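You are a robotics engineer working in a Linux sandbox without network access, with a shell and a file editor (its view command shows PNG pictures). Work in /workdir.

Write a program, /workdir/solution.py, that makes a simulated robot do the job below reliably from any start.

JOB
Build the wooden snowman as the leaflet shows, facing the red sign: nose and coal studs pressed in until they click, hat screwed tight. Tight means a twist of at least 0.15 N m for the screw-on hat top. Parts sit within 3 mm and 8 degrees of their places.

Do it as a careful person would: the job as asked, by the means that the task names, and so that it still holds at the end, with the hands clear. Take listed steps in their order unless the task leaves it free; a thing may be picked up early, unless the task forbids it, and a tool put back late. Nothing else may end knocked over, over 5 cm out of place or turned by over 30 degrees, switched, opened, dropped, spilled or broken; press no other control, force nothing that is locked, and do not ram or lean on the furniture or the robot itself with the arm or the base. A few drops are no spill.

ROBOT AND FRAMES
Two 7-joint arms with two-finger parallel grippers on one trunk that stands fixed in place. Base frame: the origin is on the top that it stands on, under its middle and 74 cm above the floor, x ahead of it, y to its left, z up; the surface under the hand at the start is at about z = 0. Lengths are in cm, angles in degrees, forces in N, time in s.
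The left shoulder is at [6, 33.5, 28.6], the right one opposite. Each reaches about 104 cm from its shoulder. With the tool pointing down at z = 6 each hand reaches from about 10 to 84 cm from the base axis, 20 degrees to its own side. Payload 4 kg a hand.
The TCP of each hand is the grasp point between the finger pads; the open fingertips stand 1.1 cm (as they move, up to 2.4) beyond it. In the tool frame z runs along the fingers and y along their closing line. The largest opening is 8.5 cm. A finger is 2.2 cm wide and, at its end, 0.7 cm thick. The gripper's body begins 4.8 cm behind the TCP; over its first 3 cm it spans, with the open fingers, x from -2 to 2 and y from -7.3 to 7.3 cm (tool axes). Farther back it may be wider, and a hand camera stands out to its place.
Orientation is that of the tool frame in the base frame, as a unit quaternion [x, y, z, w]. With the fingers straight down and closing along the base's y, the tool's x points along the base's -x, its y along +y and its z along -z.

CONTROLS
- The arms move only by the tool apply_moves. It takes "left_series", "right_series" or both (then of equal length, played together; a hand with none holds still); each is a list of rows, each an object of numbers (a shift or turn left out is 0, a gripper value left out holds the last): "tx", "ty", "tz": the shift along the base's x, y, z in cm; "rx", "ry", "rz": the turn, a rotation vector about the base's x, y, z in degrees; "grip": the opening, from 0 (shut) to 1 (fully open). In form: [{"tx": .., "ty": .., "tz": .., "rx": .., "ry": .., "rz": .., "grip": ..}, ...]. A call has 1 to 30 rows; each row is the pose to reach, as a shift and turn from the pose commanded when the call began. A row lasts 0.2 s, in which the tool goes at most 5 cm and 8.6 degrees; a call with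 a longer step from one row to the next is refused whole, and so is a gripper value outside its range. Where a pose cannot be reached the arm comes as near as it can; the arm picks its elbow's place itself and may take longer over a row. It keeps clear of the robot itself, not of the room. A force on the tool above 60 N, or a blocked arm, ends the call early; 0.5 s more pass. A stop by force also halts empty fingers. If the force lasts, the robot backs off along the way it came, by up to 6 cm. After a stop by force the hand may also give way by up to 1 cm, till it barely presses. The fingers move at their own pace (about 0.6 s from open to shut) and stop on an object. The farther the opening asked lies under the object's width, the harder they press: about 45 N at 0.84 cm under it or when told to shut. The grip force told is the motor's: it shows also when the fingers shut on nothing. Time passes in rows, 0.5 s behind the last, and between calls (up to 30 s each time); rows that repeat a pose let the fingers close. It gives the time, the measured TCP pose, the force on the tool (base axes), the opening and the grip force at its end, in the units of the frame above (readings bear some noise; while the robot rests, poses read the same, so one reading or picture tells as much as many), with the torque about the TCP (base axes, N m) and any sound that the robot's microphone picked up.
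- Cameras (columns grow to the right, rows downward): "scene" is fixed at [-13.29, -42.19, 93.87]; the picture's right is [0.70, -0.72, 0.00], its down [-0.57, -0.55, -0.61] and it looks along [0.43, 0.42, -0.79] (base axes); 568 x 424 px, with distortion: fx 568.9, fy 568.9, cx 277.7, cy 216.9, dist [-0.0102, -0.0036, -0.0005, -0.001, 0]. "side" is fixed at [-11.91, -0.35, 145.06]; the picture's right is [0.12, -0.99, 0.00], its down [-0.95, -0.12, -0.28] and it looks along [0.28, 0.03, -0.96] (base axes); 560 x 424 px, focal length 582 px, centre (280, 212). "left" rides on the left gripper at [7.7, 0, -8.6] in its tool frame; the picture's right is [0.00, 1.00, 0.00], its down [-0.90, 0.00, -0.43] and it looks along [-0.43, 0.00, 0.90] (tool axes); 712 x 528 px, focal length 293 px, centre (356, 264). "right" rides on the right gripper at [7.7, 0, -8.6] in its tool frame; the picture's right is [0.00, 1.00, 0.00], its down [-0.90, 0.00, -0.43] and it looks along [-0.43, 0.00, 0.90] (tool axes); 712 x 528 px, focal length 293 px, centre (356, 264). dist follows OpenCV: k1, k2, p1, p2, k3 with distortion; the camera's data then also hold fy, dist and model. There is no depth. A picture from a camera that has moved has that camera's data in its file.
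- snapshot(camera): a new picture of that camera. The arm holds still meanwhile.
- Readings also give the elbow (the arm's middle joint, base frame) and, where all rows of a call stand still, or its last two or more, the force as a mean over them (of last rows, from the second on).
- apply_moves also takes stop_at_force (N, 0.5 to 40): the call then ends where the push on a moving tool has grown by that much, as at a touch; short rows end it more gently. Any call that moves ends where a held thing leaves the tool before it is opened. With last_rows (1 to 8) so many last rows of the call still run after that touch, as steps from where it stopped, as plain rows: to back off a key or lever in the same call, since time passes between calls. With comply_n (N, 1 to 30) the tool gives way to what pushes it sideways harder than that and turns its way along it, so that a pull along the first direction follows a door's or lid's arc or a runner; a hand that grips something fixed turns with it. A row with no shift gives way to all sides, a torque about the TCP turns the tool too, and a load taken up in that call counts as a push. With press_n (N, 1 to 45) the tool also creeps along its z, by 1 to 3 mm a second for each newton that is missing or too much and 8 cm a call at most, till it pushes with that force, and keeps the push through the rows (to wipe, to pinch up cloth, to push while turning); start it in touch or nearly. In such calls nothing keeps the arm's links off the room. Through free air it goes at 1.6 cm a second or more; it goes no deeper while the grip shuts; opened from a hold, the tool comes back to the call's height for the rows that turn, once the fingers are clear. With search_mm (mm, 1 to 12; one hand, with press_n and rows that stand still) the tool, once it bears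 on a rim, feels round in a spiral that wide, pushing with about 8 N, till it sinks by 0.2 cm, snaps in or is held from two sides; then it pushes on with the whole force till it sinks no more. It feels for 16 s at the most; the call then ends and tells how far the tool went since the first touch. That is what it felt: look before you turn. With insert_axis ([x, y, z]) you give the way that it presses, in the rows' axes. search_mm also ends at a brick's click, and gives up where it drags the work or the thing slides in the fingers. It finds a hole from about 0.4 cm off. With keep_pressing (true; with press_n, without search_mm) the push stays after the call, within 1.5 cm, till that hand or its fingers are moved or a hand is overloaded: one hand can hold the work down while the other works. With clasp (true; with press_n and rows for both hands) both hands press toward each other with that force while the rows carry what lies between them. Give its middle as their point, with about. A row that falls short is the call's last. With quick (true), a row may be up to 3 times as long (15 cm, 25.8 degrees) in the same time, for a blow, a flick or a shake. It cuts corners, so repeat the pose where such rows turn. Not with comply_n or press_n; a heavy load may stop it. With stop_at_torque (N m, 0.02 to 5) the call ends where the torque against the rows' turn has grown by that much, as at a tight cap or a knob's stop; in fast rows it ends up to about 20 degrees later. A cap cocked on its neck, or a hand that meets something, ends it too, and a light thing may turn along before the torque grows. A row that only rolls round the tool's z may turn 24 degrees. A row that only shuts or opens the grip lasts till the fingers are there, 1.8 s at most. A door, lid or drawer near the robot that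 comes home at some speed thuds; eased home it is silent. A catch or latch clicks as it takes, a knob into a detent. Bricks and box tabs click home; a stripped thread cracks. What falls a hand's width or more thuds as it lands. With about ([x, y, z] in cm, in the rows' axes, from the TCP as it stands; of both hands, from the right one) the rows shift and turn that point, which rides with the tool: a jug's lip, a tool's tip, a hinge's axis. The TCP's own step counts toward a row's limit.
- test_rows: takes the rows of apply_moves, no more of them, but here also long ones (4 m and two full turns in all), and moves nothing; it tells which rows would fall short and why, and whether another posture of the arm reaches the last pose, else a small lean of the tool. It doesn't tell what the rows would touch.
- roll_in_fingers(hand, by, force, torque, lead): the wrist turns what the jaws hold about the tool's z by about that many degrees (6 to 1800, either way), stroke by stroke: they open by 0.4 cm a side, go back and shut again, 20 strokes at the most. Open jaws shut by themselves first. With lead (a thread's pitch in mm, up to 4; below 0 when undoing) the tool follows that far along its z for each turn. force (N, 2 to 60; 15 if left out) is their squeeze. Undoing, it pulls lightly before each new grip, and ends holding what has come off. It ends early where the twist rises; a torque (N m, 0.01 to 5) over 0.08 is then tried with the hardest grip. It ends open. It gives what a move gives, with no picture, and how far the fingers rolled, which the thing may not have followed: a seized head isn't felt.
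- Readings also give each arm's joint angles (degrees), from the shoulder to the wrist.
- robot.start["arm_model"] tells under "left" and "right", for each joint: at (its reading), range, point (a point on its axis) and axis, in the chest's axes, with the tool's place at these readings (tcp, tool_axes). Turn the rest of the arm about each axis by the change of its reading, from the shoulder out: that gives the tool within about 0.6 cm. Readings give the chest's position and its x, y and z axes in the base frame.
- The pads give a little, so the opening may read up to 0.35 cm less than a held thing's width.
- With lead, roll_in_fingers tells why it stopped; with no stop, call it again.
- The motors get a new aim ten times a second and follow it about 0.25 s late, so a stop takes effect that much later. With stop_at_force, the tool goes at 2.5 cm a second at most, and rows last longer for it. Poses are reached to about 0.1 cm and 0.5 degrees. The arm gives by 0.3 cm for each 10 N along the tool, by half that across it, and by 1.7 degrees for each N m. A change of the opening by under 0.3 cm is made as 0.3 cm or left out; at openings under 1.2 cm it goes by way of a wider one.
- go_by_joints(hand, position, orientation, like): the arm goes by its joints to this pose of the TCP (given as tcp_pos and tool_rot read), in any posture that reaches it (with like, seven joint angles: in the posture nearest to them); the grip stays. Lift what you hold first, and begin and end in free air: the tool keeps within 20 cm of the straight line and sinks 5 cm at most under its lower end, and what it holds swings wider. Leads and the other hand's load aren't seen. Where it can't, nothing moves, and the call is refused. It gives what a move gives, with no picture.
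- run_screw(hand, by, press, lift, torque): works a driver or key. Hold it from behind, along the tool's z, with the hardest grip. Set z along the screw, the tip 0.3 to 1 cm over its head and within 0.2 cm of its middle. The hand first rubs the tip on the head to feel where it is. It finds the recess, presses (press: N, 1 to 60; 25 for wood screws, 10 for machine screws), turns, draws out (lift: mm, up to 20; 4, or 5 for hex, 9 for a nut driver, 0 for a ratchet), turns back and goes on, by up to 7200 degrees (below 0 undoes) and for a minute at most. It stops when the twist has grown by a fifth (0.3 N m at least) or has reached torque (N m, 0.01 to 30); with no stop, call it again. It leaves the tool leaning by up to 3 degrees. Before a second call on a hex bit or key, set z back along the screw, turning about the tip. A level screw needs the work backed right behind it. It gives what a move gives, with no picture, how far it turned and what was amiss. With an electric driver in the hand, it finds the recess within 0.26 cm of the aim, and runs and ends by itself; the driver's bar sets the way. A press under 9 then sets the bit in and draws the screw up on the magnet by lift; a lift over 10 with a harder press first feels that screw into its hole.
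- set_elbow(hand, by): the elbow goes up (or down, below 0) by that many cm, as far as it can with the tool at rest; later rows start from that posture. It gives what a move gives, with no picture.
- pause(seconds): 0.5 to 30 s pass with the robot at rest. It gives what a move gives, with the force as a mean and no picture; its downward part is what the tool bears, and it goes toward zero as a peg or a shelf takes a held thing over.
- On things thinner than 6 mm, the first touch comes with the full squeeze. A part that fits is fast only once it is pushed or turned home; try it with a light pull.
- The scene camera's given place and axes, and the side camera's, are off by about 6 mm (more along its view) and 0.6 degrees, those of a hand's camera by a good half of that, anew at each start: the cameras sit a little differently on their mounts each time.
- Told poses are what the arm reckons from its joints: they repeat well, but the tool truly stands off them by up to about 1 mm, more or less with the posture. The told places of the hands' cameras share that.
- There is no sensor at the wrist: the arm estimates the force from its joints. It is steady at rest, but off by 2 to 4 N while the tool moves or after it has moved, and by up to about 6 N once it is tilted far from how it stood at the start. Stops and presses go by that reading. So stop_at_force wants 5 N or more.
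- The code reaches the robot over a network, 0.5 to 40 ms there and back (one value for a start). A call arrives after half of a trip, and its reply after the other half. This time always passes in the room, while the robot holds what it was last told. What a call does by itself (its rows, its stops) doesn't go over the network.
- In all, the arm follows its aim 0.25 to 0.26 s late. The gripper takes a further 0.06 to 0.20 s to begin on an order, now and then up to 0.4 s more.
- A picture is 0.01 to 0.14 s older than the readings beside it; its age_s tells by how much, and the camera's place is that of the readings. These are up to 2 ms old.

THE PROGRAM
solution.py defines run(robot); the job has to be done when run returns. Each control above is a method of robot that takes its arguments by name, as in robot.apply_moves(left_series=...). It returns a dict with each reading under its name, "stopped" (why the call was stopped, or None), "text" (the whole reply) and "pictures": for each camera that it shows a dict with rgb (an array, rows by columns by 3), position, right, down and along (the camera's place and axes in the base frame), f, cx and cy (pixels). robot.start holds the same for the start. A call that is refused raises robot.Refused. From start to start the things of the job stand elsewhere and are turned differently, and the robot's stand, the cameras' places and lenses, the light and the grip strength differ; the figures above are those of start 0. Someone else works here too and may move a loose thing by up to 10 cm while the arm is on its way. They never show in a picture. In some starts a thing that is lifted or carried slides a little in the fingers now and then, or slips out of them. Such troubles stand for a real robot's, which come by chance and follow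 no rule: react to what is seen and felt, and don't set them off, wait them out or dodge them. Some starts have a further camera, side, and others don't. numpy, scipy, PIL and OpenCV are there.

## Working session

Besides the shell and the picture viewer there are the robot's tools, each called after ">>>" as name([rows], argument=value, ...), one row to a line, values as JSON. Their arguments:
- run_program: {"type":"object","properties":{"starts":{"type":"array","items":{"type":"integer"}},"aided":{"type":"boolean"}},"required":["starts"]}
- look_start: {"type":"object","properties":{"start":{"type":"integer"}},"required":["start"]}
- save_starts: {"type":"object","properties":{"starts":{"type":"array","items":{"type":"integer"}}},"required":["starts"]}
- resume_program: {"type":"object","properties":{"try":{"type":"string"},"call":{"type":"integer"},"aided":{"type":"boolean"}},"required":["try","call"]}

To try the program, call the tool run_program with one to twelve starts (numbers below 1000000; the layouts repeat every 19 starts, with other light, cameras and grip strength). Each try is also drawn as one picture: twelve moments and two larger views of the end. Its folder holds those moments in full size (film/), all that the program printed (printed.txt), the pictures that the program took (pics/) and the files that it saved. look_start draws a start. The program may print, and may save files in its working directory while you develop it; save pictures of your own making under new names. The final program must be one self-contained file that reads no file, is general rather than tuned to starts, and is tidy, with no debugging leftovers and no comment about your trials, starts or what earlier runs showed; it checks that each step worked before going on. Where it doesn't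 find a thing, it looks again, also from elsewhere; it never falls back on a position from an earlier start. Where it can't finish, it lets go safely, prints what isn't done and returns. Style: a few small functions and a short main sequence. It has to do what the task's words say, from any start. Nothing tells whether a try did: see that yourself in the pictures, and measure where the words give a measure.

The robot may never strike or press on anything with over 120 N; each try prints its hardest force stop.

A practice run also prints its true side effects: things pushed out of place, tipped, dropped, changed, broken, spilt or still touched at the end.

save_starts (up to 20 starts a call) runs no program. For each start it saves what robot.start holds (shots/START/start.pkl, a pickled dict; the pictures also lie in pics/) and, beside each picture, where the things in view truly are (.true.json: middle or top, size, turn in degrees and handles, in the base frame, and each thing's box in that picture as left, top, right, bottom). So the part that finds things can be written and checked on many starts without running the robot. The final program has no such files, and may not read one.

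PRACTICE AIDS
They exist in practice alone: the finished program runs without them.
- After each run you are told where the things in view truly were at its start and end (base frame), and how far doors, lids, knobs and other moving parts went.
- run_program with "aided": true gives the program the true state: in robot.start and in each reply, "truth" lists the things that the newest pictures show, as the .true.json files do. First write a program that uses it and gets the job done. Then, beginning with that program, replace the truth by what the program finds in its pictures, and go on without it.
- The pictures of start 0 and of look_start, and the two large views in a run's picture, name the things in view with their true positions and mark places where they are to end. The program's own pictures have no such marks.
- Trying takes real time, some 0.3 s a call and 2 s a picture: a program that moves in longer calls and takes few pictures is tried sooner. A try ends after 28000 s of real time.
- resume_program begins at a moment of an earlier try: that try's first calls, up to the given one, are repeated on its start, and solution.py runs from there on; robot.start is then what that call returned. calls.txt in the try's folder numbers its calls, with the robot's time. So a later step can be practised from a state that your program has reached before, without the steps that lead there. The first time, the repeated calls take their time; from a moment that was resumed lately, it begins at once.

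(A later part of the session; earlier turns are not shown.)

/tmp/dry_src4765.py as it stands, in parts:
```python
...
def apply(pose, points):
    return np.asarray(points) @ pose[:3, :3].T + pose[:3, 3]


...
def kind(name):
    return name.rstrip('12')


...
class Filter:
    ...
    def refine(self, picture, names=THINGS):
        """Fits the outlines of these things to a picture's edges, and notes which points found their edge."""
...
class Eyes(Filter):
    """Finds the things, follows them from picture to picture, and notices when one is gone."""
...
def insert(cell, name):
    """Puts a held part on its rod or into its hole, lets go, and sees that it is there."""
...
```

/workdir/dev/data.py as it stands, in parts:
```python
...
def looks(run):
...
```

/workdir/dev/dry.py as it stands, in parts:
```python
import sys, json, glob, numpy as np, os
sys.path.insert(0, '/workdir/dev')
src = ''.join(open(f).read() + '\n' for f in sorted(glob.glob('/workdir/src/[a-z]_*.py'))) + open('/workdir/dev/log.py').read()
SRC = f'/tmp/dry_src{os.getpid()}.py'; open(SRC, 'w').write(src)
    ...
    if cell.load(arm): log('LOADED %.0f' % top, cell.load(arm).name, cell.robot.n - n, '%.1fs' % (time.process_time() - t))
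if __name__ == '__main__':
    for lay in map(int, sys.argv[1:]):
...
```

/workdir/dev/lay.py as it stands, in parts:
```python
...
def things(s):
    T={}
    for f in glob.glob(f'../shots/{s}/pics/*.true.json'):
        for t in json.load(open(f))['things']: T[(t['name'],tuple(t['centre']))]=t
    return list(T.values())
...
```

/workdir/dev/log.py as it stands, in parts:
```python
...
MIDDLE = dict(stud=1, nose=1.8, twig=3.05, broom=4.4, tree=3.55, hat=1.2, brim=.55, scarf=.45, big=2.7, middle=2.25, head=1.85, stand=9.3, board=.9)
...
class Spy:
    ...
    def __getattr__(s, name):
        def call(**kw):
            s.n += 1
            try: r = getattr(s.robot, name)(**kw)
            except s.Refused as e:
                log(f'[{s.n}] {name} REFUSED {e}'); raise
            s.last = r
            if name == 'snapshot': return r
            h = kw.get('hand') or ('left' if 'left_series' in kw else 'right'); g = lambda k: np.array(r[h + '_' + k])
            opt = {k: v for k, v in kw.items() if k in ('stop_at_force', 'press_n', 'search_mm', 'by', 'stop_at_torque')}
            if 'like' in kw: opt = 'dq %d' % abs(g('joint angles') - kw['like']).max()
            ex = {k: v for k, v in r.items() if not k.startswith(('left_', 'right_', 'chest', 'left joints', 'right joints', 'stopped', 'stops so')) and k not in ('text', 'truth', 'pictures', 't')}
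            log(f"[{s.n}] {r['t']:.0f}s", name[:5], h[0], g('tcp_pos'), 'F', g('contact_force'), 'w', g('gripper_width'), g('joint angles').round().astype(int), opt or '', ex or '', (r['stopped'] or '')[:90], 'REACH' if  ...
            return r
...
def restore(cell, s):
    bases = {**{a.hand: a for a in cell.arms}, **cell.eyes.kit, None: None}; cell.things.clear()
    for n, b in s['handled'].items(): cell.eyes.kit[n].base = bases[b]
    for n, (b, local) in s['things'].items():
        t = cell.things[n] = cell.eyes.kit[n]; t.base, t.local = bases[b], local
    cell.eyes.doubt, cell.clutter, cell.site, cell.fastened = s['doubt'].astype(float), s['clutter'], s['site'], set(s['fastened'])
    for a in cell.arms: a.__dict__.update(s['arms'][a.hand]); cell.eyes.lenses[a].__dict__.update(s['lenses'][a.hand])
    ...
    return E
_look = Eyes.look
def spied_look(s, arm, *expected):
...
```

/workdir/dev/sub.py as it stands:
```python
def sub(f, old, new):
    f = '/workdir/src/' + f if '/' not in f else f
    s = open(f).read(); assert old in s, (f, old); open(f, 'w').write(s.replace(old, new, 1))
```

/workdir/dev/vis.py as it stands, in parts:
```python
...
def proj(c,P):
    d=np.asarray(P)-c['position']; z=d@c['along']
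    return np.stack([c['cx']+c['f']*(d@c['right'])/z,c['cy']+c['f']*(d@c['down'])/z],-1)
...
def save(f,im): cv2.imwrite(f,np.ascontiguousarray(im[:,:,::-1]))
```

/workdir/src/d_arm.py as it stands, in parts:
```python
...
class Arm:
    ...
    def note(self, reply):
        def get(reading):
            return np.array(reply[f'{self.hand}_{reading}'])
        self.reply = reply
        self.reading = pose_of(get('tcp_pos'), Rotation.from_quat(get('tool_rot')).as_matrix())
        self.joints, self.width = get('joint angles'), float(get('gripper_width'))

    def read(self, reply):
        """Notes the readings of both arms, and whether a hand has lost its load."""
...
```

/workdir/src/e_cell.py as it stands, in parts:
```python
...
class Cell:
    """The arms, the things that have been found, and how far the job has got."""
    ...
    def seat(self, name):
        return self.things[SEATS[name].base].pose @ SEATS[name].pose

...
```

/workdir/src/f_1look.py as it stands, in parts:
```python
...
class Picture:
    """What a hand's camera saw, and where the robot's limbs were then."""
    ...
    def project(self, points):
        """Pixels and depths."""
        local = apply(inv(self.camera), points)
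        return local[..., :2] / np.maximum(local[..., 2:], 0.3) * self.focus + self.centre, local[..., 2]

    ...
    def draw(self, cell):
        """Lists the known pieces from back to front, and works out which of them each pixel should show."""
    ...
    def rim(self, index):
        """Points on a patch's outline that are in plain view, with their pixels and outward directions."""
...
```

View /workdir/runs/019_start9/film.png

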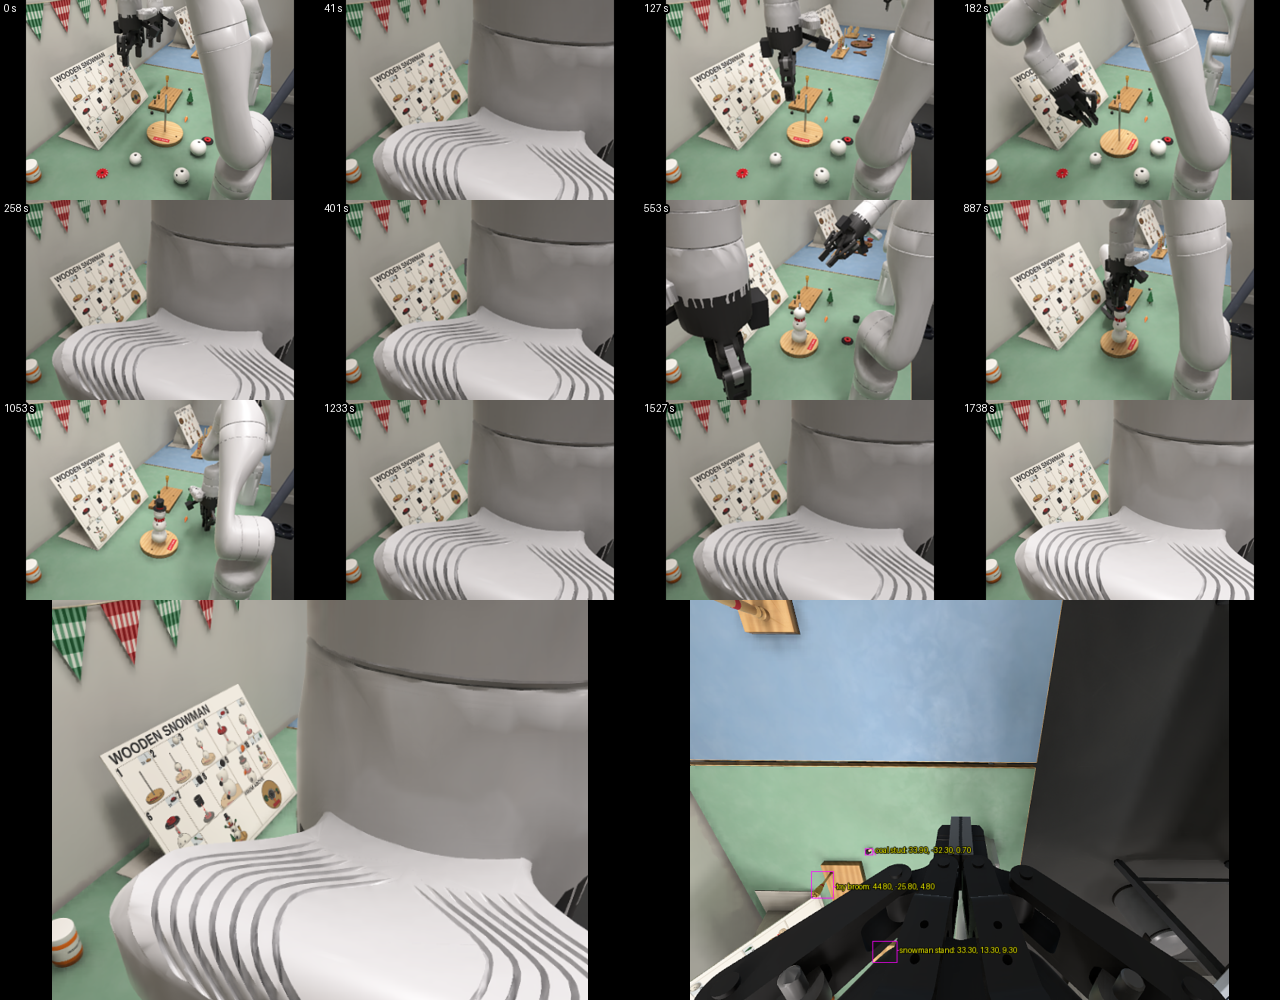

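```bash
cd /workdir; grep -v '^\[[0-9]*\] [0-9]*s' runs/019_start9/log.txt | cut -c1-200 | sed -n '330,400p'; awk '/^\[46[4-9]\]/,/^\[54[0-9]\]/' runs/019_start9/log.txt | grep '^\[[0-9]*\] [0-9]*s' | cut -c1-170; tail -1 runs/019_start9/log.txt
```

```text
[486] look 77 left stud1
     see stud1 * 413 0.77 0.13 31 0.94
     err head[ 0.03 -0.02  0.06]-48 stud1[ 0.09 -0.06 -0.04]0
>> fetch stud1
   plan stud1 [30.9  13.03  4.57] ('left', 0.43, 'h', 2.3, 'tilt 90', 'cam', 'high') 0.3s
>> take stud1
   way to the stud left 0.43 z [-0.01 -0.   -1.  ] x [ 0.83  0.56 -0.01]
[492] look 78 left stud1
     see stud1 * 490 0.77 0.15 32 0.94
     err head[ 0.03 -0.02  0.06]-48 stud1[ 0.08 -0.05 -0.03]0
>> insert stud1
   way to the place of the stud left 0.57 z [-0.02  0.87 -0.5 ] x [-1.   -0.02 -0.  ]
   way to look there right -0.82 z [-0.18  0.18 -0.97] x [-0.68  0.68  0.26]
[512] look 79 right big
     see big * 312 0.87 0.00 24 0.92
     err big[-0.   -0.04  0.06]-0 head[ 0.03 -0.02  0.06]-48 stud1*[ 0.17 -0.01 -0.04]0
[513] look 80 left
     err head[ 0.03 -0.02  0.06]-48 stud1*[ 0.19 -0.02 -0.05]1
[515] look 81 right big
     see big * 306 0.83 0.00 23 0.91
     err big[ 0.   -0.04  0.05]0 head[ 0.03 -0.02  0.06]-48 stud1*[ 0.14 -0.04 -0.04]-1
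[516] look 82 left
     err head[ 0.03 -0.02  0.06]-48 stud1*[ 0.11 -0.06 -0.04]-1
[518] look 83 right
     err head[ 0.03 -0.03  0.06]-48 stud1*[ 0.09 -0.11 -0.05]-1
[522] look 84 right
     err head[ 0.03 -0.03  0.06]-48 stud1*[ 0.12 -0.01 -0.04]-1
   offset [0.09 0.03 0.36] 1.0
[525] look 85 right stud1
     see stud1 * 321 0.38 0.00 20 0.20
   locate stud1 1.4 0.8 1.5 -0.3
     err head[ 0.03 -0.13  0.06]-48
!! insert not where it should be: stud1
>> search stud1
   way to look there left 0.93 z [ 0.13 -0.22 -0.97] x [-0.48  0.84 -0.26]
[536] look 86 left
     err head[ 0.03 -0.13  0.06]-48
   way to look there left 0.88 z [ 0.07  0.25 -0.97] x [-0.25 -0.93 -0.26]
[539] look 87 left
     err head[ 0.03 -0.13  0.06]-48
   locate stud1 1.1 1.0 1.2 -1.0
!! search the stud is not in sight
>> search stud1
>> survey
   way to look there left 1.02 z [ 0.  0. -1.] x [-0.87 -0.5  -0.  ]
[542] look 88 left
     err head[ 0.03 -0.12  0.06]-48
   way to look there left 0.88 z [-0.22 -0.13 -0.97] x [-0.84 -0.48  0.26]
[545] look 89 left
     err head[ 0.03 -0.12  0.05]-48
   way to look there left 0.89 z [ 0.  0. -1.] x [-0.71 -0.71 -0.  ]
[548] look 90 left
     err head[ 0.03 -0.12  0.05]-48
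   way to look there right 0.99 z [ 0. -0. -1.] x [-0.97  0.26 -0.  ]
[557] look 91 right
     err head[ 0.03 -0.12  0.05]-48
   way to look there right 0.06 z [-0.48 -0.13 -0.87] x [-0.84 -0.22  0.5 ]
[560] look 92 right
     err head[ 0.03 -0.12  0.05]-48
   way to look there right 1.01 z [ 0. -0. -1.] x [-0.97  0.26 -0.  ]
[563] look 93 right
     err head[ 0.03 -0.12  0.05]-48
   locate stud1 1.5 0.9 1.0 -1.4
!! search the stud is not in sight
>> search stud1
>> survey
   way to look there right 1.06 z [ 0. -0. -1.] x [-0.87  0.5  -0.  ]
[566] look 94 right
     err head[ 0.03 -0.12  0.05]-48
   way to look there right 0.88 z [-0.22  0.13 -0.97] x [-0.84  0.48  0.26]
[571] look 95 right
[464] 1020s apply l [26.12 12.96 29.49] F [-1.1  1.2  1.2] w 2.75 [ 32 -11 -52 133  44  57  70]    
[465] 1026s go_by l [27.41  6.01 19.08] F [ 0.1  0.3 -0.8] w 2.75 [ 49  18  -7 109   6  59 -36] dq 1   
[466] 1032s go_by l [43.3  -3.45 10.64] F [ 0.2  0.7 -1.2] w 2.75 [  68   46   41   86  -31   61 -141] dq 1   
[468] 1034s apply l [43.28 -3.33  9.6 ] F [ 0.2  0.7 -1.4] w 2.75 [  67   47   40   87  -32   60 -141]    
[469] 1037s apply l [43.17 -3.17  2.64] F [ 0.1 -0.1  1.7] w 2.75 [  66   52   37   90  -36   52 -138] {'stop_at_force': 12}   
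[470] 1038s apply l [43.22 -3.18  2.64] F [ 0.2 -0.8  1.2] w 2.75 [  65   52   36   90  -36   52 -137]    
[471] 1039s apply l [43.22 -3.17  2.63] F [ 0.2 -0.7  1.2] w 1.36 [  65   52   36   90  -36   52 -137]    
[472] 1041s apply l [43.22 -3.15  6.22] F [ 1.8 -0.5 -1. ] w 1.36 [  66   49   38   89  -34   55 -139]    
[473] 1042s go_by l [43.2  -3.27 10.74] F [ 0.2  0.6 -1.6] w 1.36 [  67   45   40   87  -31   61 -141] dq 1   
[474] 1043s go_by l [ 31.78 -12.17   8.53] F [ 0.1  0.8 -0.8] w 1.36 [  76   46   28   85  -23   59 -143] dq 0   
[475] 1045s go_by l [ 18.14 -18.6    7.6 ] F [-0.4  0.  -0.6] w 1.36 [  83   46   14   82  -14   57 -147] dq 0   
[476] 1046s go_by l [ 19.55 -10.96   8.73] F [ 2.   0.5 -0.9] w 1.36 [  77   37    8   99   -8   47 -124] dq 1   
[477] 1048s go_by l [19.06 -3.    9.72] F [ 0.   0.1 -1. ] w 1.36 [  71   28    2  116   -2   37 -102] dq 2   
[478] 1049s go_by l [19.   -3.02  6.09] F [ 1.6 -1.  -0.3] w 1.36 [  71   32    2  117   -3   31 -101] dq 2   
[479] 1052s apply l [18.91 -3.01  2.66] F [ 0.8 -1.2  0.1] w 1.36 [  71   37    2  118   -3   25 -101] {'stop_at_force': 7}   
[480] 1053s apply l [18.95 -3.02  2.67] F [ 0.5 -1.4  0.1] w 2.11 [  71   37    2  118   -3   25 -101]    
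[481] 1054s apply l [18.88 -3.02  6.16] F [ 0.5  0.5 -0.8] w 2.11 [  72   32    2  117   -3   31 -101]    
[482] 1058s go_by l [19.33 -3.68  8.06] F [ 0.7 -0.2 -0.5] w 2.11 [ 68  30  -2 115   1  35 -47] dq 1   
[483] 1062s go_by l [19.72 -4.31 10.  ] F [ 0.5 -0.4 -1.6] w 2.11 [ 69  29  -1 113   1  39  10] dq 1   
[484] 1065s go_by l [19.99 -4.8  12.04] F [2.3 1.2 0.3] w 2.11 [ 67  27  -3 110   2  43  66] dq 2   
[485] 1069s go_by l [20.34 -5.18 14.17] F [-0.7 -0.6 -0.1] w 2.11 [ 66  25  -4 108   2  46 124] dq 4   
[487] 1073s go_by l [20.02 -4.66 13.2 ] F [ 1.5 -0.3 -0.8] w 2.11 [ 68  26  -1 110   1  45  68] dq 1   
[488] 1077s go_by l [19.69 -4.17 12.32] F [ 1.  -0.6 -0.2] w 2.11 [ 70  26   0 112   0  42  11] dq 0   
[489] 1080s go_by l [19.34 -3.59 11.41] F [1.1 0.2 0.5] w 2.11 [ 69  26   0 114   0  40 -47] dq 0   
[490] 1084s go_by l [19.   -2.99 10.56] F [ 1.5 -1.4  1.6] w 2.11 [  71   26    2  115   -2   38 -102] dq 2   
[491] 1085s apply l [19.   -2.99 10.55] F [ 1.6 -1.4  1.6] w 2.86 [  71   26    2  115   -2   38 -102]    
[493] 1086s apply l [19.   -2.94  9.55] F [ 1.6 -1.3  1.1] w 2.86 [  71   28    2  116   -2   36 -101]    
[494] 1090s apply l [18.77 -2.99  2.65] F [0.5 0.3 0.9] w 2.86 [  70   37    0  119   -1   24 -103] {'stop_at_force': 12}   
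[495] 1091s apply l [18.94 -2.99  2.66] F [-0.1  0.5  0.8] w 2.86 [  70   37    0  119   -1   24 -103]    
[496] 1092s apply l [18.93 -2.99  2.66] F [-0.1  0.6  0.8] w 1.36 [  70   37    0  119   -1   24 -103]    
[497] 1094s apply l [18.95 -3.05  6.16] F [-0.2  0.  -0.5] w 1.36 [  70   32    1  118   -1   30 -103]    
[498] 1094s go_by l [19.07 -3.06  6.94] F [-0.5  1.2 -0.6] w 1.36 [  70   31    1  117   -1   32 -103] dq 1   
[499] 1096s go_by l [20.38 -6.07  6.68] F [ 0.7  0.5 -0.8] w 1.36 [ 70  37   0 105   1  44 -83] dq 0   
[500] 1098s go_by l [21.63 -8.63  6.6 ] F [ 0.6 -1.4  0. ] w 1.36 [ 71  43   0  92   3  56 -62] dq 0   
[501] 1100s go_by l [ 22.81 -10.68   6.86] F [-0.6 -0.7 -0.1] w 1.36 [ 71  49   0  80   4  68 -41] dq 0   
[502] 1102s go_by l [ 23.85 -12.2    7.41] F [-0.5 -0.7 -1.2] w 1.36 [ 71  55  -1  68   6  80 -21] dq 0   
[503] 1103s go_by l [ 24.66 -13.23   8.25] F [-0.8 -1.3 -0.6] w 1.36 [72 60 -1 56  7 92  0] dq 0   
[504] 1106s go_by l [25.32 -5.99  6.8 ] F [-2.5 -0.8 -1.7] w 1.36 [70 61 -1 65 11 93 34] dq 1   
[505] 1108s go_by l [25.65  1.17  6.47] F [-0.9 -1.2 -0.2] w 1.36 [70 62  1 73 14 94 68] dq 0   
[506] 1111s go_by l [25.74  8.07  7.38] F [-4.  -0.2 -1.1] w 1.36 [ 69  62   2  82  17  94 102] dq 1   
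[507] 1112s go_by l [25.74 11.29  5.49] F [-3.  -0.6  0.6] w 1.36 [ 67  62   0  88  19  88 100] dq 0   
[508] 1114s go_by r [ 28.76 -59.48  32.32] F [ 1.  -0.2  1.4] w 0.0 [-57  10 -14  94   7  82   9] dq 2   
[509] 1116s go_by r [ 44.6  -43.47  26.39] F [0.5 1.2 0.7] w 0.0 [-34  22 -30  92  14  76  26] dq 2   
[510] 1118s go_by r [ 47.95 -17.48  21.53] F [-0.2  2.3  0.2] w 0.0 [-11  34 -47  89  22  71  42] dq 2   
[511] 1121s go_by r [34.04  8.18 19.73] F [-0.5 -1.8 -0.4] w 0.0 [ 12  46 -63  87  29  65  59] dq 2   
[514] 1123s apply l [26.43 11.35  5.63] F [-3.5 -0.3 -0.3] w 1.36 [ 66  62   0  88  19  88 101]    
[517] 1124s apply l [27.23 11.38  5.61] F [-2.8 -0.5  0. ] w 1.36 [ 65  63   0  86  19  90 102]    
[519] 1125s apply l [27.54 11.34  5.64] F [-1.5 -0.5 -1.7] w 1.36 [ 65  62   0  86  19  89 102]    
[520] 1126s apply l [27.55 11.34  5.63] F [-1.4 -0.7 -1.6] w 1.36 [ 64  63   0  86  19  90 102]    
[521] 1128s apply l [28.77 11.49  5.53] F [-4.1 -0.6 -5. ] w 1.36 [ 63  63   0  85  20  90 104] {'stop_at_force': 8}   
[523] 1129s apply l [28.85 11.42  5.57] F [-3.9  0.  -3.9] w 2.11 [ 63  63   0  85  20  90 103]    
[524] 1130s apply l [25.65 11.43  5.58] F [-3.4 -1.  -1.1] w 2.11 [ 65  62  -1  88  18  88 100]    
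[526] 1134s go_by r [ 47.93 -17.5   21.46] F [0.1 0.1 0.8] w 0.0 [-12  35 -50  89  23  71  41] dq 1   
[527] 1136s go_by r [ 44.57 -43.61  26.36] F [0.3 0.2 0.5] w 0.0 [-37  22 -34  92  16  76  25] dq 1   
[528] 1138s go_by r [ 28.72 -59.58  32.35] F [ 0.2  1.7 -0.6] w 0.0 [-60  10 -18  94   8  82   9] dq 1   
[529] 1140s go_by r [  9.91 -61.96  38.04] F [-1.1 -0.2 -0.6] w 0.0 [-79  -3   4  96   0  87  -8] dq 3   
[530] 1142s go_by l [25.83  8.38 19.68] F [-3.7  0.5 -1. ] w 2.11 [ 67  49   0  82  17 106 106] dq 0   
[531] 1146s go_by l [24.18 13.1  24.57] F [-1.3 -1.8  0.1] w 2.11 [59 29  1 95 10 96 43] dq 0   
[532] 1149s go_by l [20.85 17.   27.42] F [-1.  -0.2 -0.8] w 2.11 [ 51   8   2 109   2  86 -20] dq 1   
[533] 1153s go_by l [23.54 17.   27.72] F [0.9 0.2 0.9] w 2.11 [ 45  -3   7 116  -4  73 -81] dq 7   
[534] 1157s go_by l [27.56 17.97 29.59] F [ 0.8 -1.4  1.6] w 2.11 [  23  -14   -2  122  -10   60 -140] dq 2   
[535] 1158s go_by l [28.01 17.13 25.82] F [-0.4  0.6  0.6] w 2.11 [  23  -11   -3  127  -11   52 -139] dq 3   
[537] 1165s go_by l [28.4  13.48 25.71] F [0.  0.3 0.1] w 2.11 [ 35   2  -7 114   1  63 -48] dq 6   
[538] 1170s go_by l [29.13  8.82 25.86] F [ 0.1 -0.6 -0.2] w 2.11 [ 53  14  -4 102  13  75  43] dq 4   
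[540] 1176s go_by l [34.27 17.66 29.45] F [ 0.3 -0.6  0. ] w 2.11 [ 33   7   0 102   6  76  92] dq 0   
cpu 167.712820428 real 2145.7511143684387
```

```bash
cd /workdir; tail -1 runs/019_start13/log.txt; ls runs/019_start9/pics | sed -n '150,175p'; cat > dev/rp.py <<'E'
"""Replay of logged looks with the current source."""
import sys, glob, pickle, time, os, numpy as np
sys.path.insert(0, '/workdir/dev')
from PIL import Image
import vis
src = ''.join(open(f).read() + '\n' for f in sorted(glob.glob('/workdir/src/[a-z]_*.py'))) + open('/workdir/dev/log.py').read().split('_look = Eyes.look')[0]
SRC = f'/tmp/rp_src{os.getpid()}.py'; open(SRC, 'w').write(src); exec(compile(src, SRC, 'exec'))
log = print
def rundir(r): return r if '/' in r else glob.glob('/workdir/runs/' + r.replace(':', '_start'))[0]
def load(run, k):
    d = pickle.load(open(rundir(run) + '/look_%03d.pkl' % k, 'rb'))
    f = sorted(glob.glob(rundir(run) + '/pics/*_%s.png' % d['hand']))
    import json
    p = d['reply']['pictures'][d['hand']]
    f = [x for x in f if np.allclose(json.load(open(x[:-4] + '.json'))['position'], p['position'], atol=.011)]
    f.sort(key=lambda x: abs(int(os.path.basename(x).split('_')[0]) - d['call']))
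    d['file'] = f[0]; p['rgb'] = np.array(Image.open(f[0]).convert('RGB')); return d
class Tape:
    class Refused(Exception): pass
    def __init__(s, d): s.start = s.r = d['reply']; s.n = 0
    def snapshot(s, camera): return s.r
def cell_at(run, k):
    d = load(run, k); cell = Cell(Tape(d)); restore(cell, d['before']); return cell, d, cell.arms[d['hand'] == 'right']
def feed(cell, d):
    cell.robot.r = d['reply']
    for a in cell.arms: a.note(d['reply'])
    return cell.arms[d['hand'] == 'right']
def overlay(cell, pic, zoom=2, box=None, dots=True):
    im = cv2.resize((pic.image * pic.lens.table).clip(0, 255).astype(np.uint8), None, fx=zoom, fy=zoom, interpolation=cv2.INTER_CUBIC)
    pic.draw(cell)
    for k, p in enumerate(pic.patches[1:], 1):
        if p.thing is None or not dots: continue
        for q in pic.rim(k)[1]: cv2.circle(im, tuple((((q + .5) * zoom - .5) * 16).round().astype(int).tolist()), 12, (255, 0, 255), -1, cv2.LINE_AA, 4)
    return im[box[1] * zoom:box[3] * zoom, box[0] * zoom:box[2] * zoom] if box else im
def around(pic, point, half):
    u, v = np.clip(pic.project(np.array(point))[0], half, [712 - half, 528 - half]).astype(int); return u - half, v - half, u + half, v + half
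def tiles(ims, cols):
    ims = list(ims) + [ims[0] * 0] * (-len(ims) % cols)
    return np.vstack([np.hstack(ims[i:i + cols]) for i in range(0, len(ims), cols)])
if __name__ == '__main__':
    # rp.py run out thing half zoom cols looks...
    run, out, name, half, zoom, cols = sys.argv[1:7]; ims = []
    for k in map(int, sys.argv[7:]):
        cell, d, arm = cell_at(run, k); at = apply(cell.things[name].pose, MIDDLE.get(kind(name), 0) * Z) if name in cell.things else cell.seat(name)[:3, 3]
        pic = Picture(cell, arm, cell.eyes.lenses[arm]); cell.eyes.refine(pic)
        im = overlay(cell, pic, int(zoom), around(pic, at, int(half)) if int(half) else None).copy(); cv2.putText(im, str(k), (4, 18), 0, .6, (255, 255, 0), 2); ims.append(im)
    vis.save(out, tiles(ims, int(cols)))
E
export OMP_NUM_THREADS=1; python dev/rp.py 019:9 /tmp/a.png stud1 60 3 4 79 80 83 84 85 86 87 89
```

```text
cpu 90.31444424200001 real 871.0139534473419
461_left.png
463_right.json
463_right.png
468_right.json
468_right.png
495_left.json
495_left.png
513_left.json
513_left.png
517_left.json
517_left.png
537_left.json
537_left.png
543_left.json
543_left.png
564_right.json
564_right.png
565_left.json
565_left.png
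567_right.json
567_right.png
568_left.json
568_left.png
570_right.json
570_right.png
574_right.json
```

View /tmp/a.png

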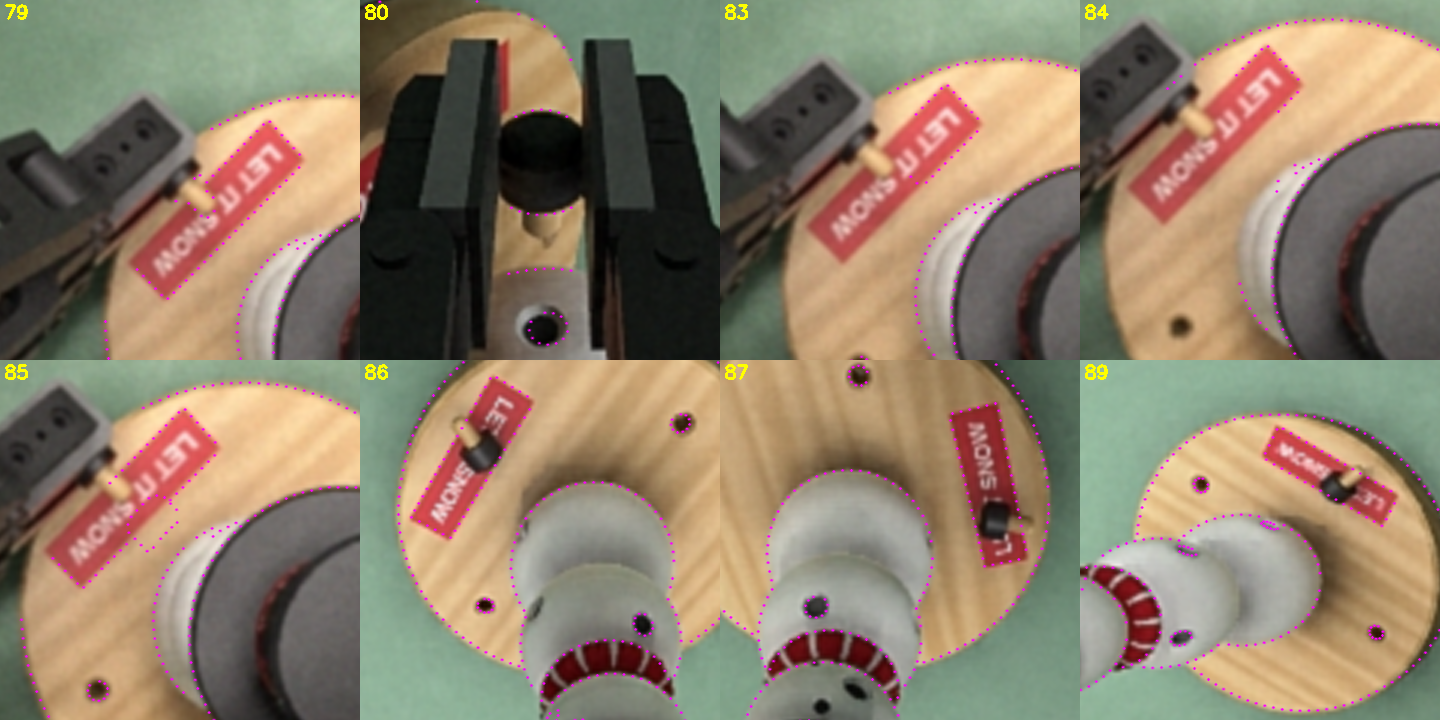

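```bash
cd /workdir; ls runs/019_start9/pics | head -12; ls runs/019_start9/pics/*.png | wc -l; ls runs/019_start9/look* | wc -l; python - <<'E'
import sys; sys.path.insert(0,'dev')
from sub import sub
s=open('dev/rp.py').read()
a=s.index("    f = sorted(glob.glob(rundir(run) + '/pics/*_%s.png'"); b=s.index("    d['file'] = f[0]")
s=s[:a]+'''    f = sorted((x for x in glob.glob(rundir(run) + '/pics/*.png') if not os.path.basename(x).startswith('000')), key=lambda x: int(os.path.basename(x).split('_')[0]))[k - 1:]
    p = d['reply']['pictures'][d['hand']]; assert d['hand'] in f[0]
'''+s[b:]
open('dev/rp.py','w').write(s)
E
export OMP_NUM_THREADS=1; python dev/rp.py 019:9 /tmp/a.png stud1 60 3 4 79 80 81 82 83 84 85 86
```

```text
000_left.json
000_left.png
000_right.json
000_right.png
000_scene.json
000_scene.png
000_side.json
000_side.png
006_left.json
006_left.png
010_left.json
010_left.png
139
135
```

View /tmp/a.png

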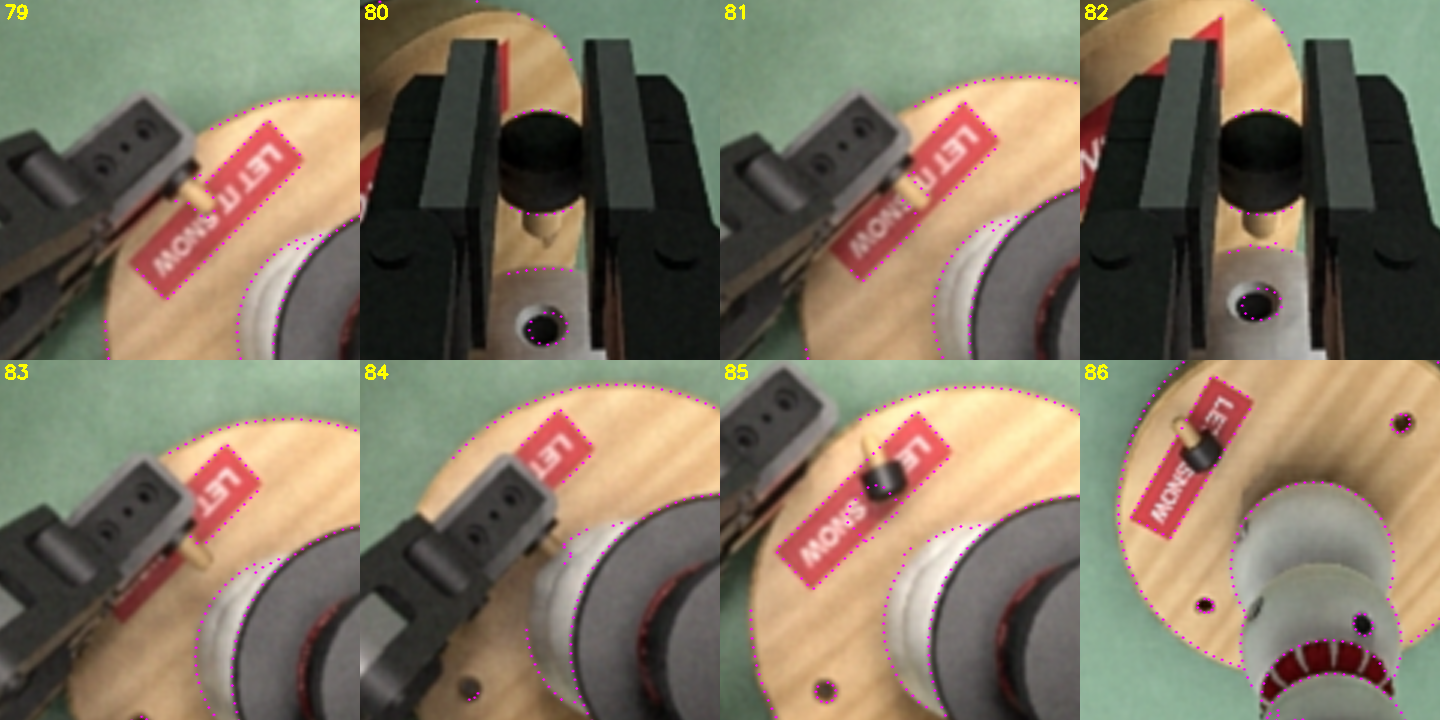

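```bash
cd /workdir; for d in runs/017_* runs/019_* runs/016* runs/014*; do echo $d $(tail -1 $d/log.txt) $(stat -c '%y' $d/calls.txt | cut -c12-19) $(tail -1 $d/calls.txt); done; grep -v '^\[[0-9]*\] [0-9]*s' runs/019_start13/log.txt | cut -c1-170 | grep -v 'way to look' | sed -n '25,260p'
```

```text
runs/017_start0 cpu 68.041474897 00:00:00 656 1431.2 s go_by_joints
runs/017_start102 cpu 31.040467629 00:00:00 444 1031.8 s go_by_joints
runs/017_start105 cpu 46.970120856 00:00:00 726 1488.0 s go_by_joints
runs/017_start106 cpu 34.66708045 00:00:00 587 1234.2 s go_by_joints
runs/019_start13 cpu 90.31444424200001 real 871.0139534473419 00:00:00 499 941.5 s go_by_joints
runs/019_start9 cpu 167.712820428 real 2145.7511143684387 00:00:00 757 1738.0 s go_by_joints
runs/016_start18 [ 0. 0. 0. 1. ]] 00:00:00 178 384.1 s snapshot
runs/014_start18 truth coal stud [22.4, 7.6, 0.7] yaw -143.0 tilt 90 [-0.3, 1.7] 00:00:00 161 309.0 s snapshot
   locate nose 5.7 4.6 0.6
   locate stud1 4.6 4.0 1.4
   locate stud2 2.0 1.7 0.9
>> set_up stand
>> set_aside big
   plan big [34.   39.    0.05] ('left', 0.92, 'h', 2.7, 'tilt 42', 'cam', 'low') 0.5s
>> take big
   way to the big left 0.92 z [-0.35 -0.57 -0.74] x [ 0.39  0.63 -0.67]
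[36] look 7 left big
     see big * 6528 0.78 0.17 94 0.60
     err big[-0.18  0.04 -0.  ]-1 middle[-0.15 -0.04 -0.05]26 head[-0.22  0.07 -0.05]-9
>> put_down big
   way to put the big down left 1.01 z [-0.33 -0.58 -0.75] x [ 0.37  0.65 -0.67]
[54] look 8 left big
     see big * 6374 0.96 0.01 93 1.00
     err big[-0.12 -0.09  0.  ]-2 middle[-0.12 -0.06 -0.05]26 head[-0.23  0.06 -0.05]-9
>> set_up stand
>> set_aside stand
   plan stand [33.   17.    0.05] ('left', 0.97, 'h', 16.5, 'tilt 0', 'cam', 'low') 0.6s
>> take stand
   way to the stand left 0.97 z [ 0. -0. -1.] x [-0.01  1.   -0.  ]
[58] look 9 left stand
     see stand * 11955 0.73 0.01 246 0.76
     err stand[-0.07  0.09 -0.  ]-0 middle[-0.1  -0.02 -0.05]26
>> put_down stand
   way to put the stand down left 1.02 z [ 0.   -0.01 -1.  ] x [ 0.    1.   -0.01]
[73] look 10 left stand
     see stand * 14716 0.91 0.00 275 0.81
     err stand[-0.18  0.05  0.03]-0 middle[-0.09 -0.02 -0.05]26
>> fetch big
   plan big [32.94 16.93  1.88] ('left', 0.92, 'h', 2.7, 'tilt 42', 'cam', 'low') 0.9s
>> take big
   way to the big left 0.92 z [-0.58 -0.34 -0.75] x [ 0.64  0.37 -0.67]
[77] look 11 left big
     see big * 6490 0.72 0.25 80 0.49
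     err big[-0.07 -0.02  0.  ]-2 middle[-0.08  0.01 -0.05]26
>> insert big
   way to the place of the big left 0.94 z [-0.57 -0.35 -0.75] x [ 0.64  0.38 -0.67]
[92] look 12 right stand
     see stand * 9018 0.97 0.00 252 0.67
     err stand[-0.15  0.08  0.03]-0 big*[ 0.13 -0.03  0.13]-5 middle[-0.05  0.03 -0.05]26
[93] look 13 left
     err big*[ 0.11  0.01 -0.02]-5 middle[-0.05  0.05 -0.05]26
[95] look 14 right stand
     see stand * 9048 0.96 0.00 250 0.70
     err stand[-0.15  0.08  0.03]-0 big*[ 0.08 -0.04 -0.1 ]-6 middle[-0.04  0.05 -0.05]26
[96] look 15 left
     err big*[ 0.1  -0.03 -0.08]-6 middle[-0.04  0.05 -0.05]26
[98] look 16 right
     err big*[ 0.11 -0.02 -0.08]-5 middle[-0.04  0.05 -0.05]26
[104] look 17 right
     err big*[-0.13  0.01 -0.02]-6 middle[-0.04  0.05 -0.05]26
   offset [ 0.05 -0.01  0.08] 0.2
[107] look 18 right big
     see big * 1868 0.92 0.00 48 0.94
     err big[-0.09 -0.    0.02]-7 middle[-0.03  0.05 -0.05]26
>> face big
[118] look 19 right big
     see big * 5284 0.83 0.00 91 0.60
     see middle  1429 0.76 0.21 29 0.00
     err big[-0.08 -0.    0.01]-7 middle[-0.03  0.03 -0.05]26
   marks [0.46 0.   0.  ]
>> straighten big
   way to turn the big ball right 0.95 z [-0.22  0.81 -0.54] x [-0.15  0.52  0.84]
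[126] look 20 right big
     see big * 6984 0.97 0.00 94 1.00
     err big[-0.07 -0.01  0.02]0 middle[ 0.04 -0.12 -0.05]14
>> face big
[140] look 21 right big
     see big * 5265 0.84 0.01 91 0.70
     err big[ 0.04 -0.09  0.03]-1 middle[ 0.04 -0.16 -0.05]14
   marks [0.48 0.   0.  ]
>> fetch middle
   plan middle [32.95 17.06  7.28] ('left', 0.92, 'h', 2.25, 'tilt 42', 'cam', 'low') 0.8s
>> take middle
   way to the middle left 0.92 z [-0.55 -0.39 -0.74] x [ 0.61  0.43 -0.67]
[152] look 22 left middle
     see middle * 4686 0.68 0.29 71 0.28
   locate middle 2.7
     err middle[-0.27 -0.17 -0.05]21
!! take not where it should be: middle
>> face big
[163] look 23 right big
     see big * 5263 0.84 0.01 92 0.68
     err big[ 0.05 -0.09  0.03]-0 middle[-0.04 -0.22 -0.05]20
   marks [0.49 0.   0.  ]
>> fetch middle
   plan middle [32.9  17.09  7.28] ('left', 0.93, 'h', 2.25, 'tilt 42', 'cam', 'low') 0.8s
>> take middle
   way to the middle left 0.93 z [-0.67 -0.04 -0.74] x [ 0.74  0.04 -0.67]
[176] look 24 left middle
     see middle * 4754 0.69 0.27 47 0.00
   locate middle 1.6
   locate middle 1.6
   locate middle 1.6
!! take not where it should be: middle
>> search middle
[186] look 25 left
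     err stand[-0.19  0.31  0.03]-0
[193] look 26 left
   locate middle 5.7
>> fetch middle
   plan middle [32.95 17.21  7.28] ('left', 1.06, 'h', 2.25, 'tilt 42', 'cam', 'low') 0.7s
>> take middle
   way to the middle left 1.06 z [-0.64 -0.2  -0.74] x [ 0.71  0.22 -0.67]
[196] look 27 left middle
     see middle * 4676 0.69 0.27 58 0.22
   locate middle 1.3
   locate middle 1.3
   locate middle 1.3
!! take not where it should be: middle
>> face big
[207] look 28 right big
     see big * 5313 0.84 0.01 92 0.70
     err big[ 0.04 -0.1   0.04]-1
   marks [0.48 0.   0.  ]
>> search middle
[218] look 29 left
     see stud2  81 0.15 0.51 16 0.56
[223] look 30 left
   locate middle 4.9
>> fetch middle
   plan middle [32.9  17.14  7.28] ('left', 1.03, 'h', 2.25, 'tilt 42', 'cam', 'low') 0.8s
>> take middle
   way to the middle left 1.03 z [-0.35 -0.57 -0.74] x [ 0.39  0.63 -0.67]
[228] look 31 left middle
     see middle * 4589 0.72 0.24 89 0.51
     err middle[-0.06  0.12 -0.05]23
>> insert middle
   way to the place of the middle left 0.75 z [-0.33 -0.58 -0.74] x [ 0.37  0.64 -0.67]
[244] look 32 right stand
     see stand * 7606 0.96 0.00 200 0.79
     err stand[-0.18  0.15  0.03]-0 middle*[-0.06 -0.31  0.36]20
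[245] look 33 left
     see middle  11681 0.87 0.01 75 0.00
     err middle*[-0.05 -0.35  0.4 ]20
[247] look 34 right stand
     see stand * 7601 0.96 0.00 195 0.82
     err stand[-0.18  0.14  0.03]-0 middle*[-0.02 -0.35  0.44]20
[248] look 35 left
     see middle  11644 0.87 0.01 75 0.01
     err middle*[-0.04 -0.38  0.43]20
[250] look 36 right
     err middle*[-0.06 -0.31  0.35]19
[257] look 37 right
     err middle*[-0.05 -0.42  0.54]21
   offset [-0.03  0.33 10.59] 2.4
!! insert the middle did not go in
>> put_down middle
   way to put the middle down left 1.17 z [-0.41 -0.55 -0.73] x [ 0.43  0.59 -0.68]
[279] look 38 left middle
     see middle * 4703 0.92 0.04 80 0.99
     err stand[-0.11  0.4   0.03]0 middle[-0.03  0.11 -0.04]21
>> face big
[290] look 39 right big
     see big * 5351 0.85 0.01 93 0.70
     see middle  3279 0.76 0.21 45 0.27
     err big[ 0.07 -0.14  0.  ]0 middle[-0.01  0.04 -0.04]20
   marks [0.49 0.   0.  ]
>> fetch middle
   plan middle [32.58 16.83  7.28] ('left', 0.98, 'h', 2.25, 'tilt 42', 'cam', 'low') 0.5s
>> take middle
   way to the middle left 0.98 z [-0.61 -0.26 -0.75] x [ 0.68  0.3  -0.67]
[302] look 40 left middle
     see middle * 4558 0.71 0.26 62 0.45
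     err middle[-0.12 -0.11 -0.04]6
!! take the middle does not lie as it seemed to
>> face big
[313] look 41 right big
     see big * 5351 0.84 0.00 93 0.70
     err big[ 0.07 -0.12  0.02]-1 middle[-0.01 -0.16 -0.04]5
   marks [0.49 0.   0.  ]
>> fetch middle
   plan middle [32.52 16.76  7.28] ('left', 0.99, 'h', 2.25, 'tilt 42', 'cam', 'low') 0.5s
>> take middle
   way to the middle left 0.99 z [-0.64 -0.18 -0.75] x [ 0.72  0.21 -0.67]
[324] look 42 left middle
     see middle * 4666 0.70 0.27 60 0.33
     err middle[ 0.   -0.1  -0.04]4
>> insert middle
   way to the place of the middle left 0.96 z [-0.49 -0.46 -0.74] x [ 0.55  0.5  -0.67]
[339] look 43 right stand
     see stand * 7425 0.96 0.00 211 0.78
     err stand[-0.16  0.17  0.03]-0 middle*[ 0.07 -0.16  0.08]1
[340] look 44 left
     err middle*[ 0.02 -0.17  0.01]-0
[342] look 45 right stand
     see stand * 7407 0.96 0.00 211 0.77
     err stand[-0.15  0.17  0.03]-0 middle*[ 0.07 -0.15  0.  ]-0
[343] look 46 left
     err middle*[ 0.06 -0.12 -0.01]-0
[345] look 47 right
     err middle*[ 0.08 -0.1   0.04]0
[349] look 48 right
     err middle*[0.05 0.04 0.02]-2
   offset [-0.06 -0.03  0.07] 0.5
[352] look 49 right middle
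     see middle * 1641 0.98 0.01 41 0.95
     err middle[ 0.02  0.02 -0.02]1
>> face big
[363] look 50 right big
     see big * 4168 0.87 0.00 73 0.85
     err big[ 0.05 -0.    0.01]-1
   marks [0.34 0.   0.  ]
>> fetch scarf
   plan scarf [32.56 16.87 11.78] ('left', 0.64, 'h', 0.45, 'tilt 35', 'cam', 'high') 1.7s
>> take scarf
   way to the scarf left 0.64 z [-0.5  -0.29 -0.82] x [-0.71 -0.41  0.57]
[374] look 51 left scarf
     see scarf * 2244 0.83 0.03 54 0.83
     err scarf[ 0.07 -0.07 -0.05]0
>> insert scarf
   way to the place of the scarf left 0.88 z [-0.4  -0.42 -0.82] x [-0.57 -0.58  0.58]
[390] look 52 right stand
     see stand * 7373 0.93 0.00 182 0.77
     err stand[-0.12  0.06  0.03]-0 scarf*[ 0.12 -0.02 -0.04]0
[391] look 53 left
     err scarf*[ 0.13  0.01 -0.03]0
[393] look 54 right stand
     see stand * 7351 0.92 0.00 182 0.81
     err stand[-0.12  0.06  0.03]-0 scarf*[ 0.11  0.05 -0.02]0
[394] look 55 left
     err scarf*[ 0.13  0.06 -0.03]1
[396] look 56 right
     err scarf*[ 0.08  0.03 -0.07]-1
[400] look 57 right
     err scarf*[ 0.06  0.08 -0.08]-1
   offset [0.03 0.03 0.07] 0.2
[403] look 58 right scarf
     see scarf * 732 0.84 0.00 30 0.97
     err scarf[ 0.09  0.11 -0.05]0
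>> face big
[411] look 59 right big
     see big * 4994 0.80 0.01 80 0.65
     err big[0.05 0.01 0.03]-0
   marks [0.5 0.  0. ]
```

```bash
cd /workdir; export OMP_NUM_THREADS=1; python dev/rp.py 019:13 /tmp/a.png middle 90 2 4 22 24 27 31 32 33 38 40;  grep -v '^\[[0-9]*\] [0-9]*s' runs/019_start13/log.txt | cut -c1-170 | grep -v 'way to look' | sed -n '261,330p'
```

```text
>> fetch head
   plan head [32.58 16.83 12.68] ('left', 0.87, 'h', 1.85, 'tilt 0', 'cam', 'low') 0.7s
>> take head
   way to the head left 0.87 z [-0. -0. -1.] x [ 1.    0.03 -0.  ]
[422] look 60 left head
     see head * 3081 0.97 0.01 81 0.98
     err head[-0.1   0.06 -0.05]-0
>> insert head
   way to the place of the head left 0.96 z [ 0. -0. -1.] x [ 0.99 -0.12  0.  ]
[442] look 61 right stand
     see stand * 9302 0.93 0.01 181 0.24
     see big  2108 0.81 0.01 44 0.18
     see middle  1679 0.86 0.07 36 0.14
   locate stand 2.6
   locate big 2.7 -2.3
   locate middle 1.8 -1.8
   locate middle 1.7 -1.8
   locate middle 1.7 -1.8
   locate scarf 1.3 3.3 -2.0
     err head*[ 0.61  6.73 -0.  ]-0 stand[-0.63 -6.68 -0.  ]106 big[ 0.18  0.48 -0.  ]17 scarf[-3.97 -2.11 -8.72]58
!! insert not where it should be: stand
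>> put_down head
   way to put the head down left 0.61 z [-0.  0. -1.] x [ 0.99 -0.13 -0.  ]
!! put_down the left arm fell short
>> put_down head
   way to put the head down left 0.77 z [-0.  0. -1.] x [ 0.99 -0.13 -0.  ]
[467] look 62 left head
     see head * 3145 0.94 0.01 65 0.98
     see stand  9256 0.15 0.80 188 0.03
   locate stand 6.1
   locate middle 1.1 -0.0
   locate middle 1.1 -0.0
   locate middle 1.1 -0.0
     err head[-0.04  0.16 -0.04]6 big[ 0.19  0.48 -0.  ]17 scarf[-4.07 -2.2  -8.72]58 stand[-0.23  0.04 -0.  ]-81
!! put_down not where it should be: stand
>> set_up stand
>> set_aside big
   plan big [31.   39.    0.05] ('left', 0.95, 'h', 2.7, 'tilt 42', 'cam', 'low') 0.6s
>> take big
   way to the big left 0.95 z [-0.52 -0.42 -0.74] x [ 0.57  0.47 -0.67]
[474] look 63 left big
     see leaflet  1568 0.11 0.86 0 0.00
     see big * 5311 0.66 0.01 75 0.41
   locate leaflet 4.4
   locate middle 0.7 1.4
   locate middle 0.7 1.4
   locate middle 0.7 1.4
     err head[-0.04  0.16 -0.04]6 big[ 0.21  0.34 -0.  ]29 scarf[-4.07 -2.21 -8.73]58 stand[ 0.02  0.11 -0.  ]-84
!! take not where it should be: leaflet
>> set_up stand
>> set_aside big
   plan big [25.   36.    0.05] ('left', 1.05, 'h', 2.7, 'tilt 42', 'cam', 'low') 0.4s
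>> take big
   way to the big left 1.05 z [-0.35 -0.57 -0.74] x [ 0.38  0.64 -0.67]
[477] look 64 left big
     see head  914 0.62 0.33 17 0.18
     see big * 5348 0.69 0.01 86 0.27
     see scarf  72 0.02 0.55 9 0.00
     see leaflet  17161 0.76 0.06 46 0.00
   locate big 2.1
   locate middle 2.5 2.6
   locate big 2.0
     err head[-0.01  0.12 -0.04]6 scarf[-4.08 -2.21 -8.73]58 stand[-0.01  0.1  -0.  ]-85 middle[-0.    0.   -0.02]-81 big[-0.23 -0.17  0.  ]-3
!! take not where it should be: big
>> set_up stand
>> set_aside scarf
   plan scarf [22.   36.    0.05] None 0.1s
   plan scarf [25.   36.    0.05] None 0.1s
   plan scarf [22.   39.    0.05] None 0.1s
   plan scarf [19.  30.   0.4] None 0.1s
```

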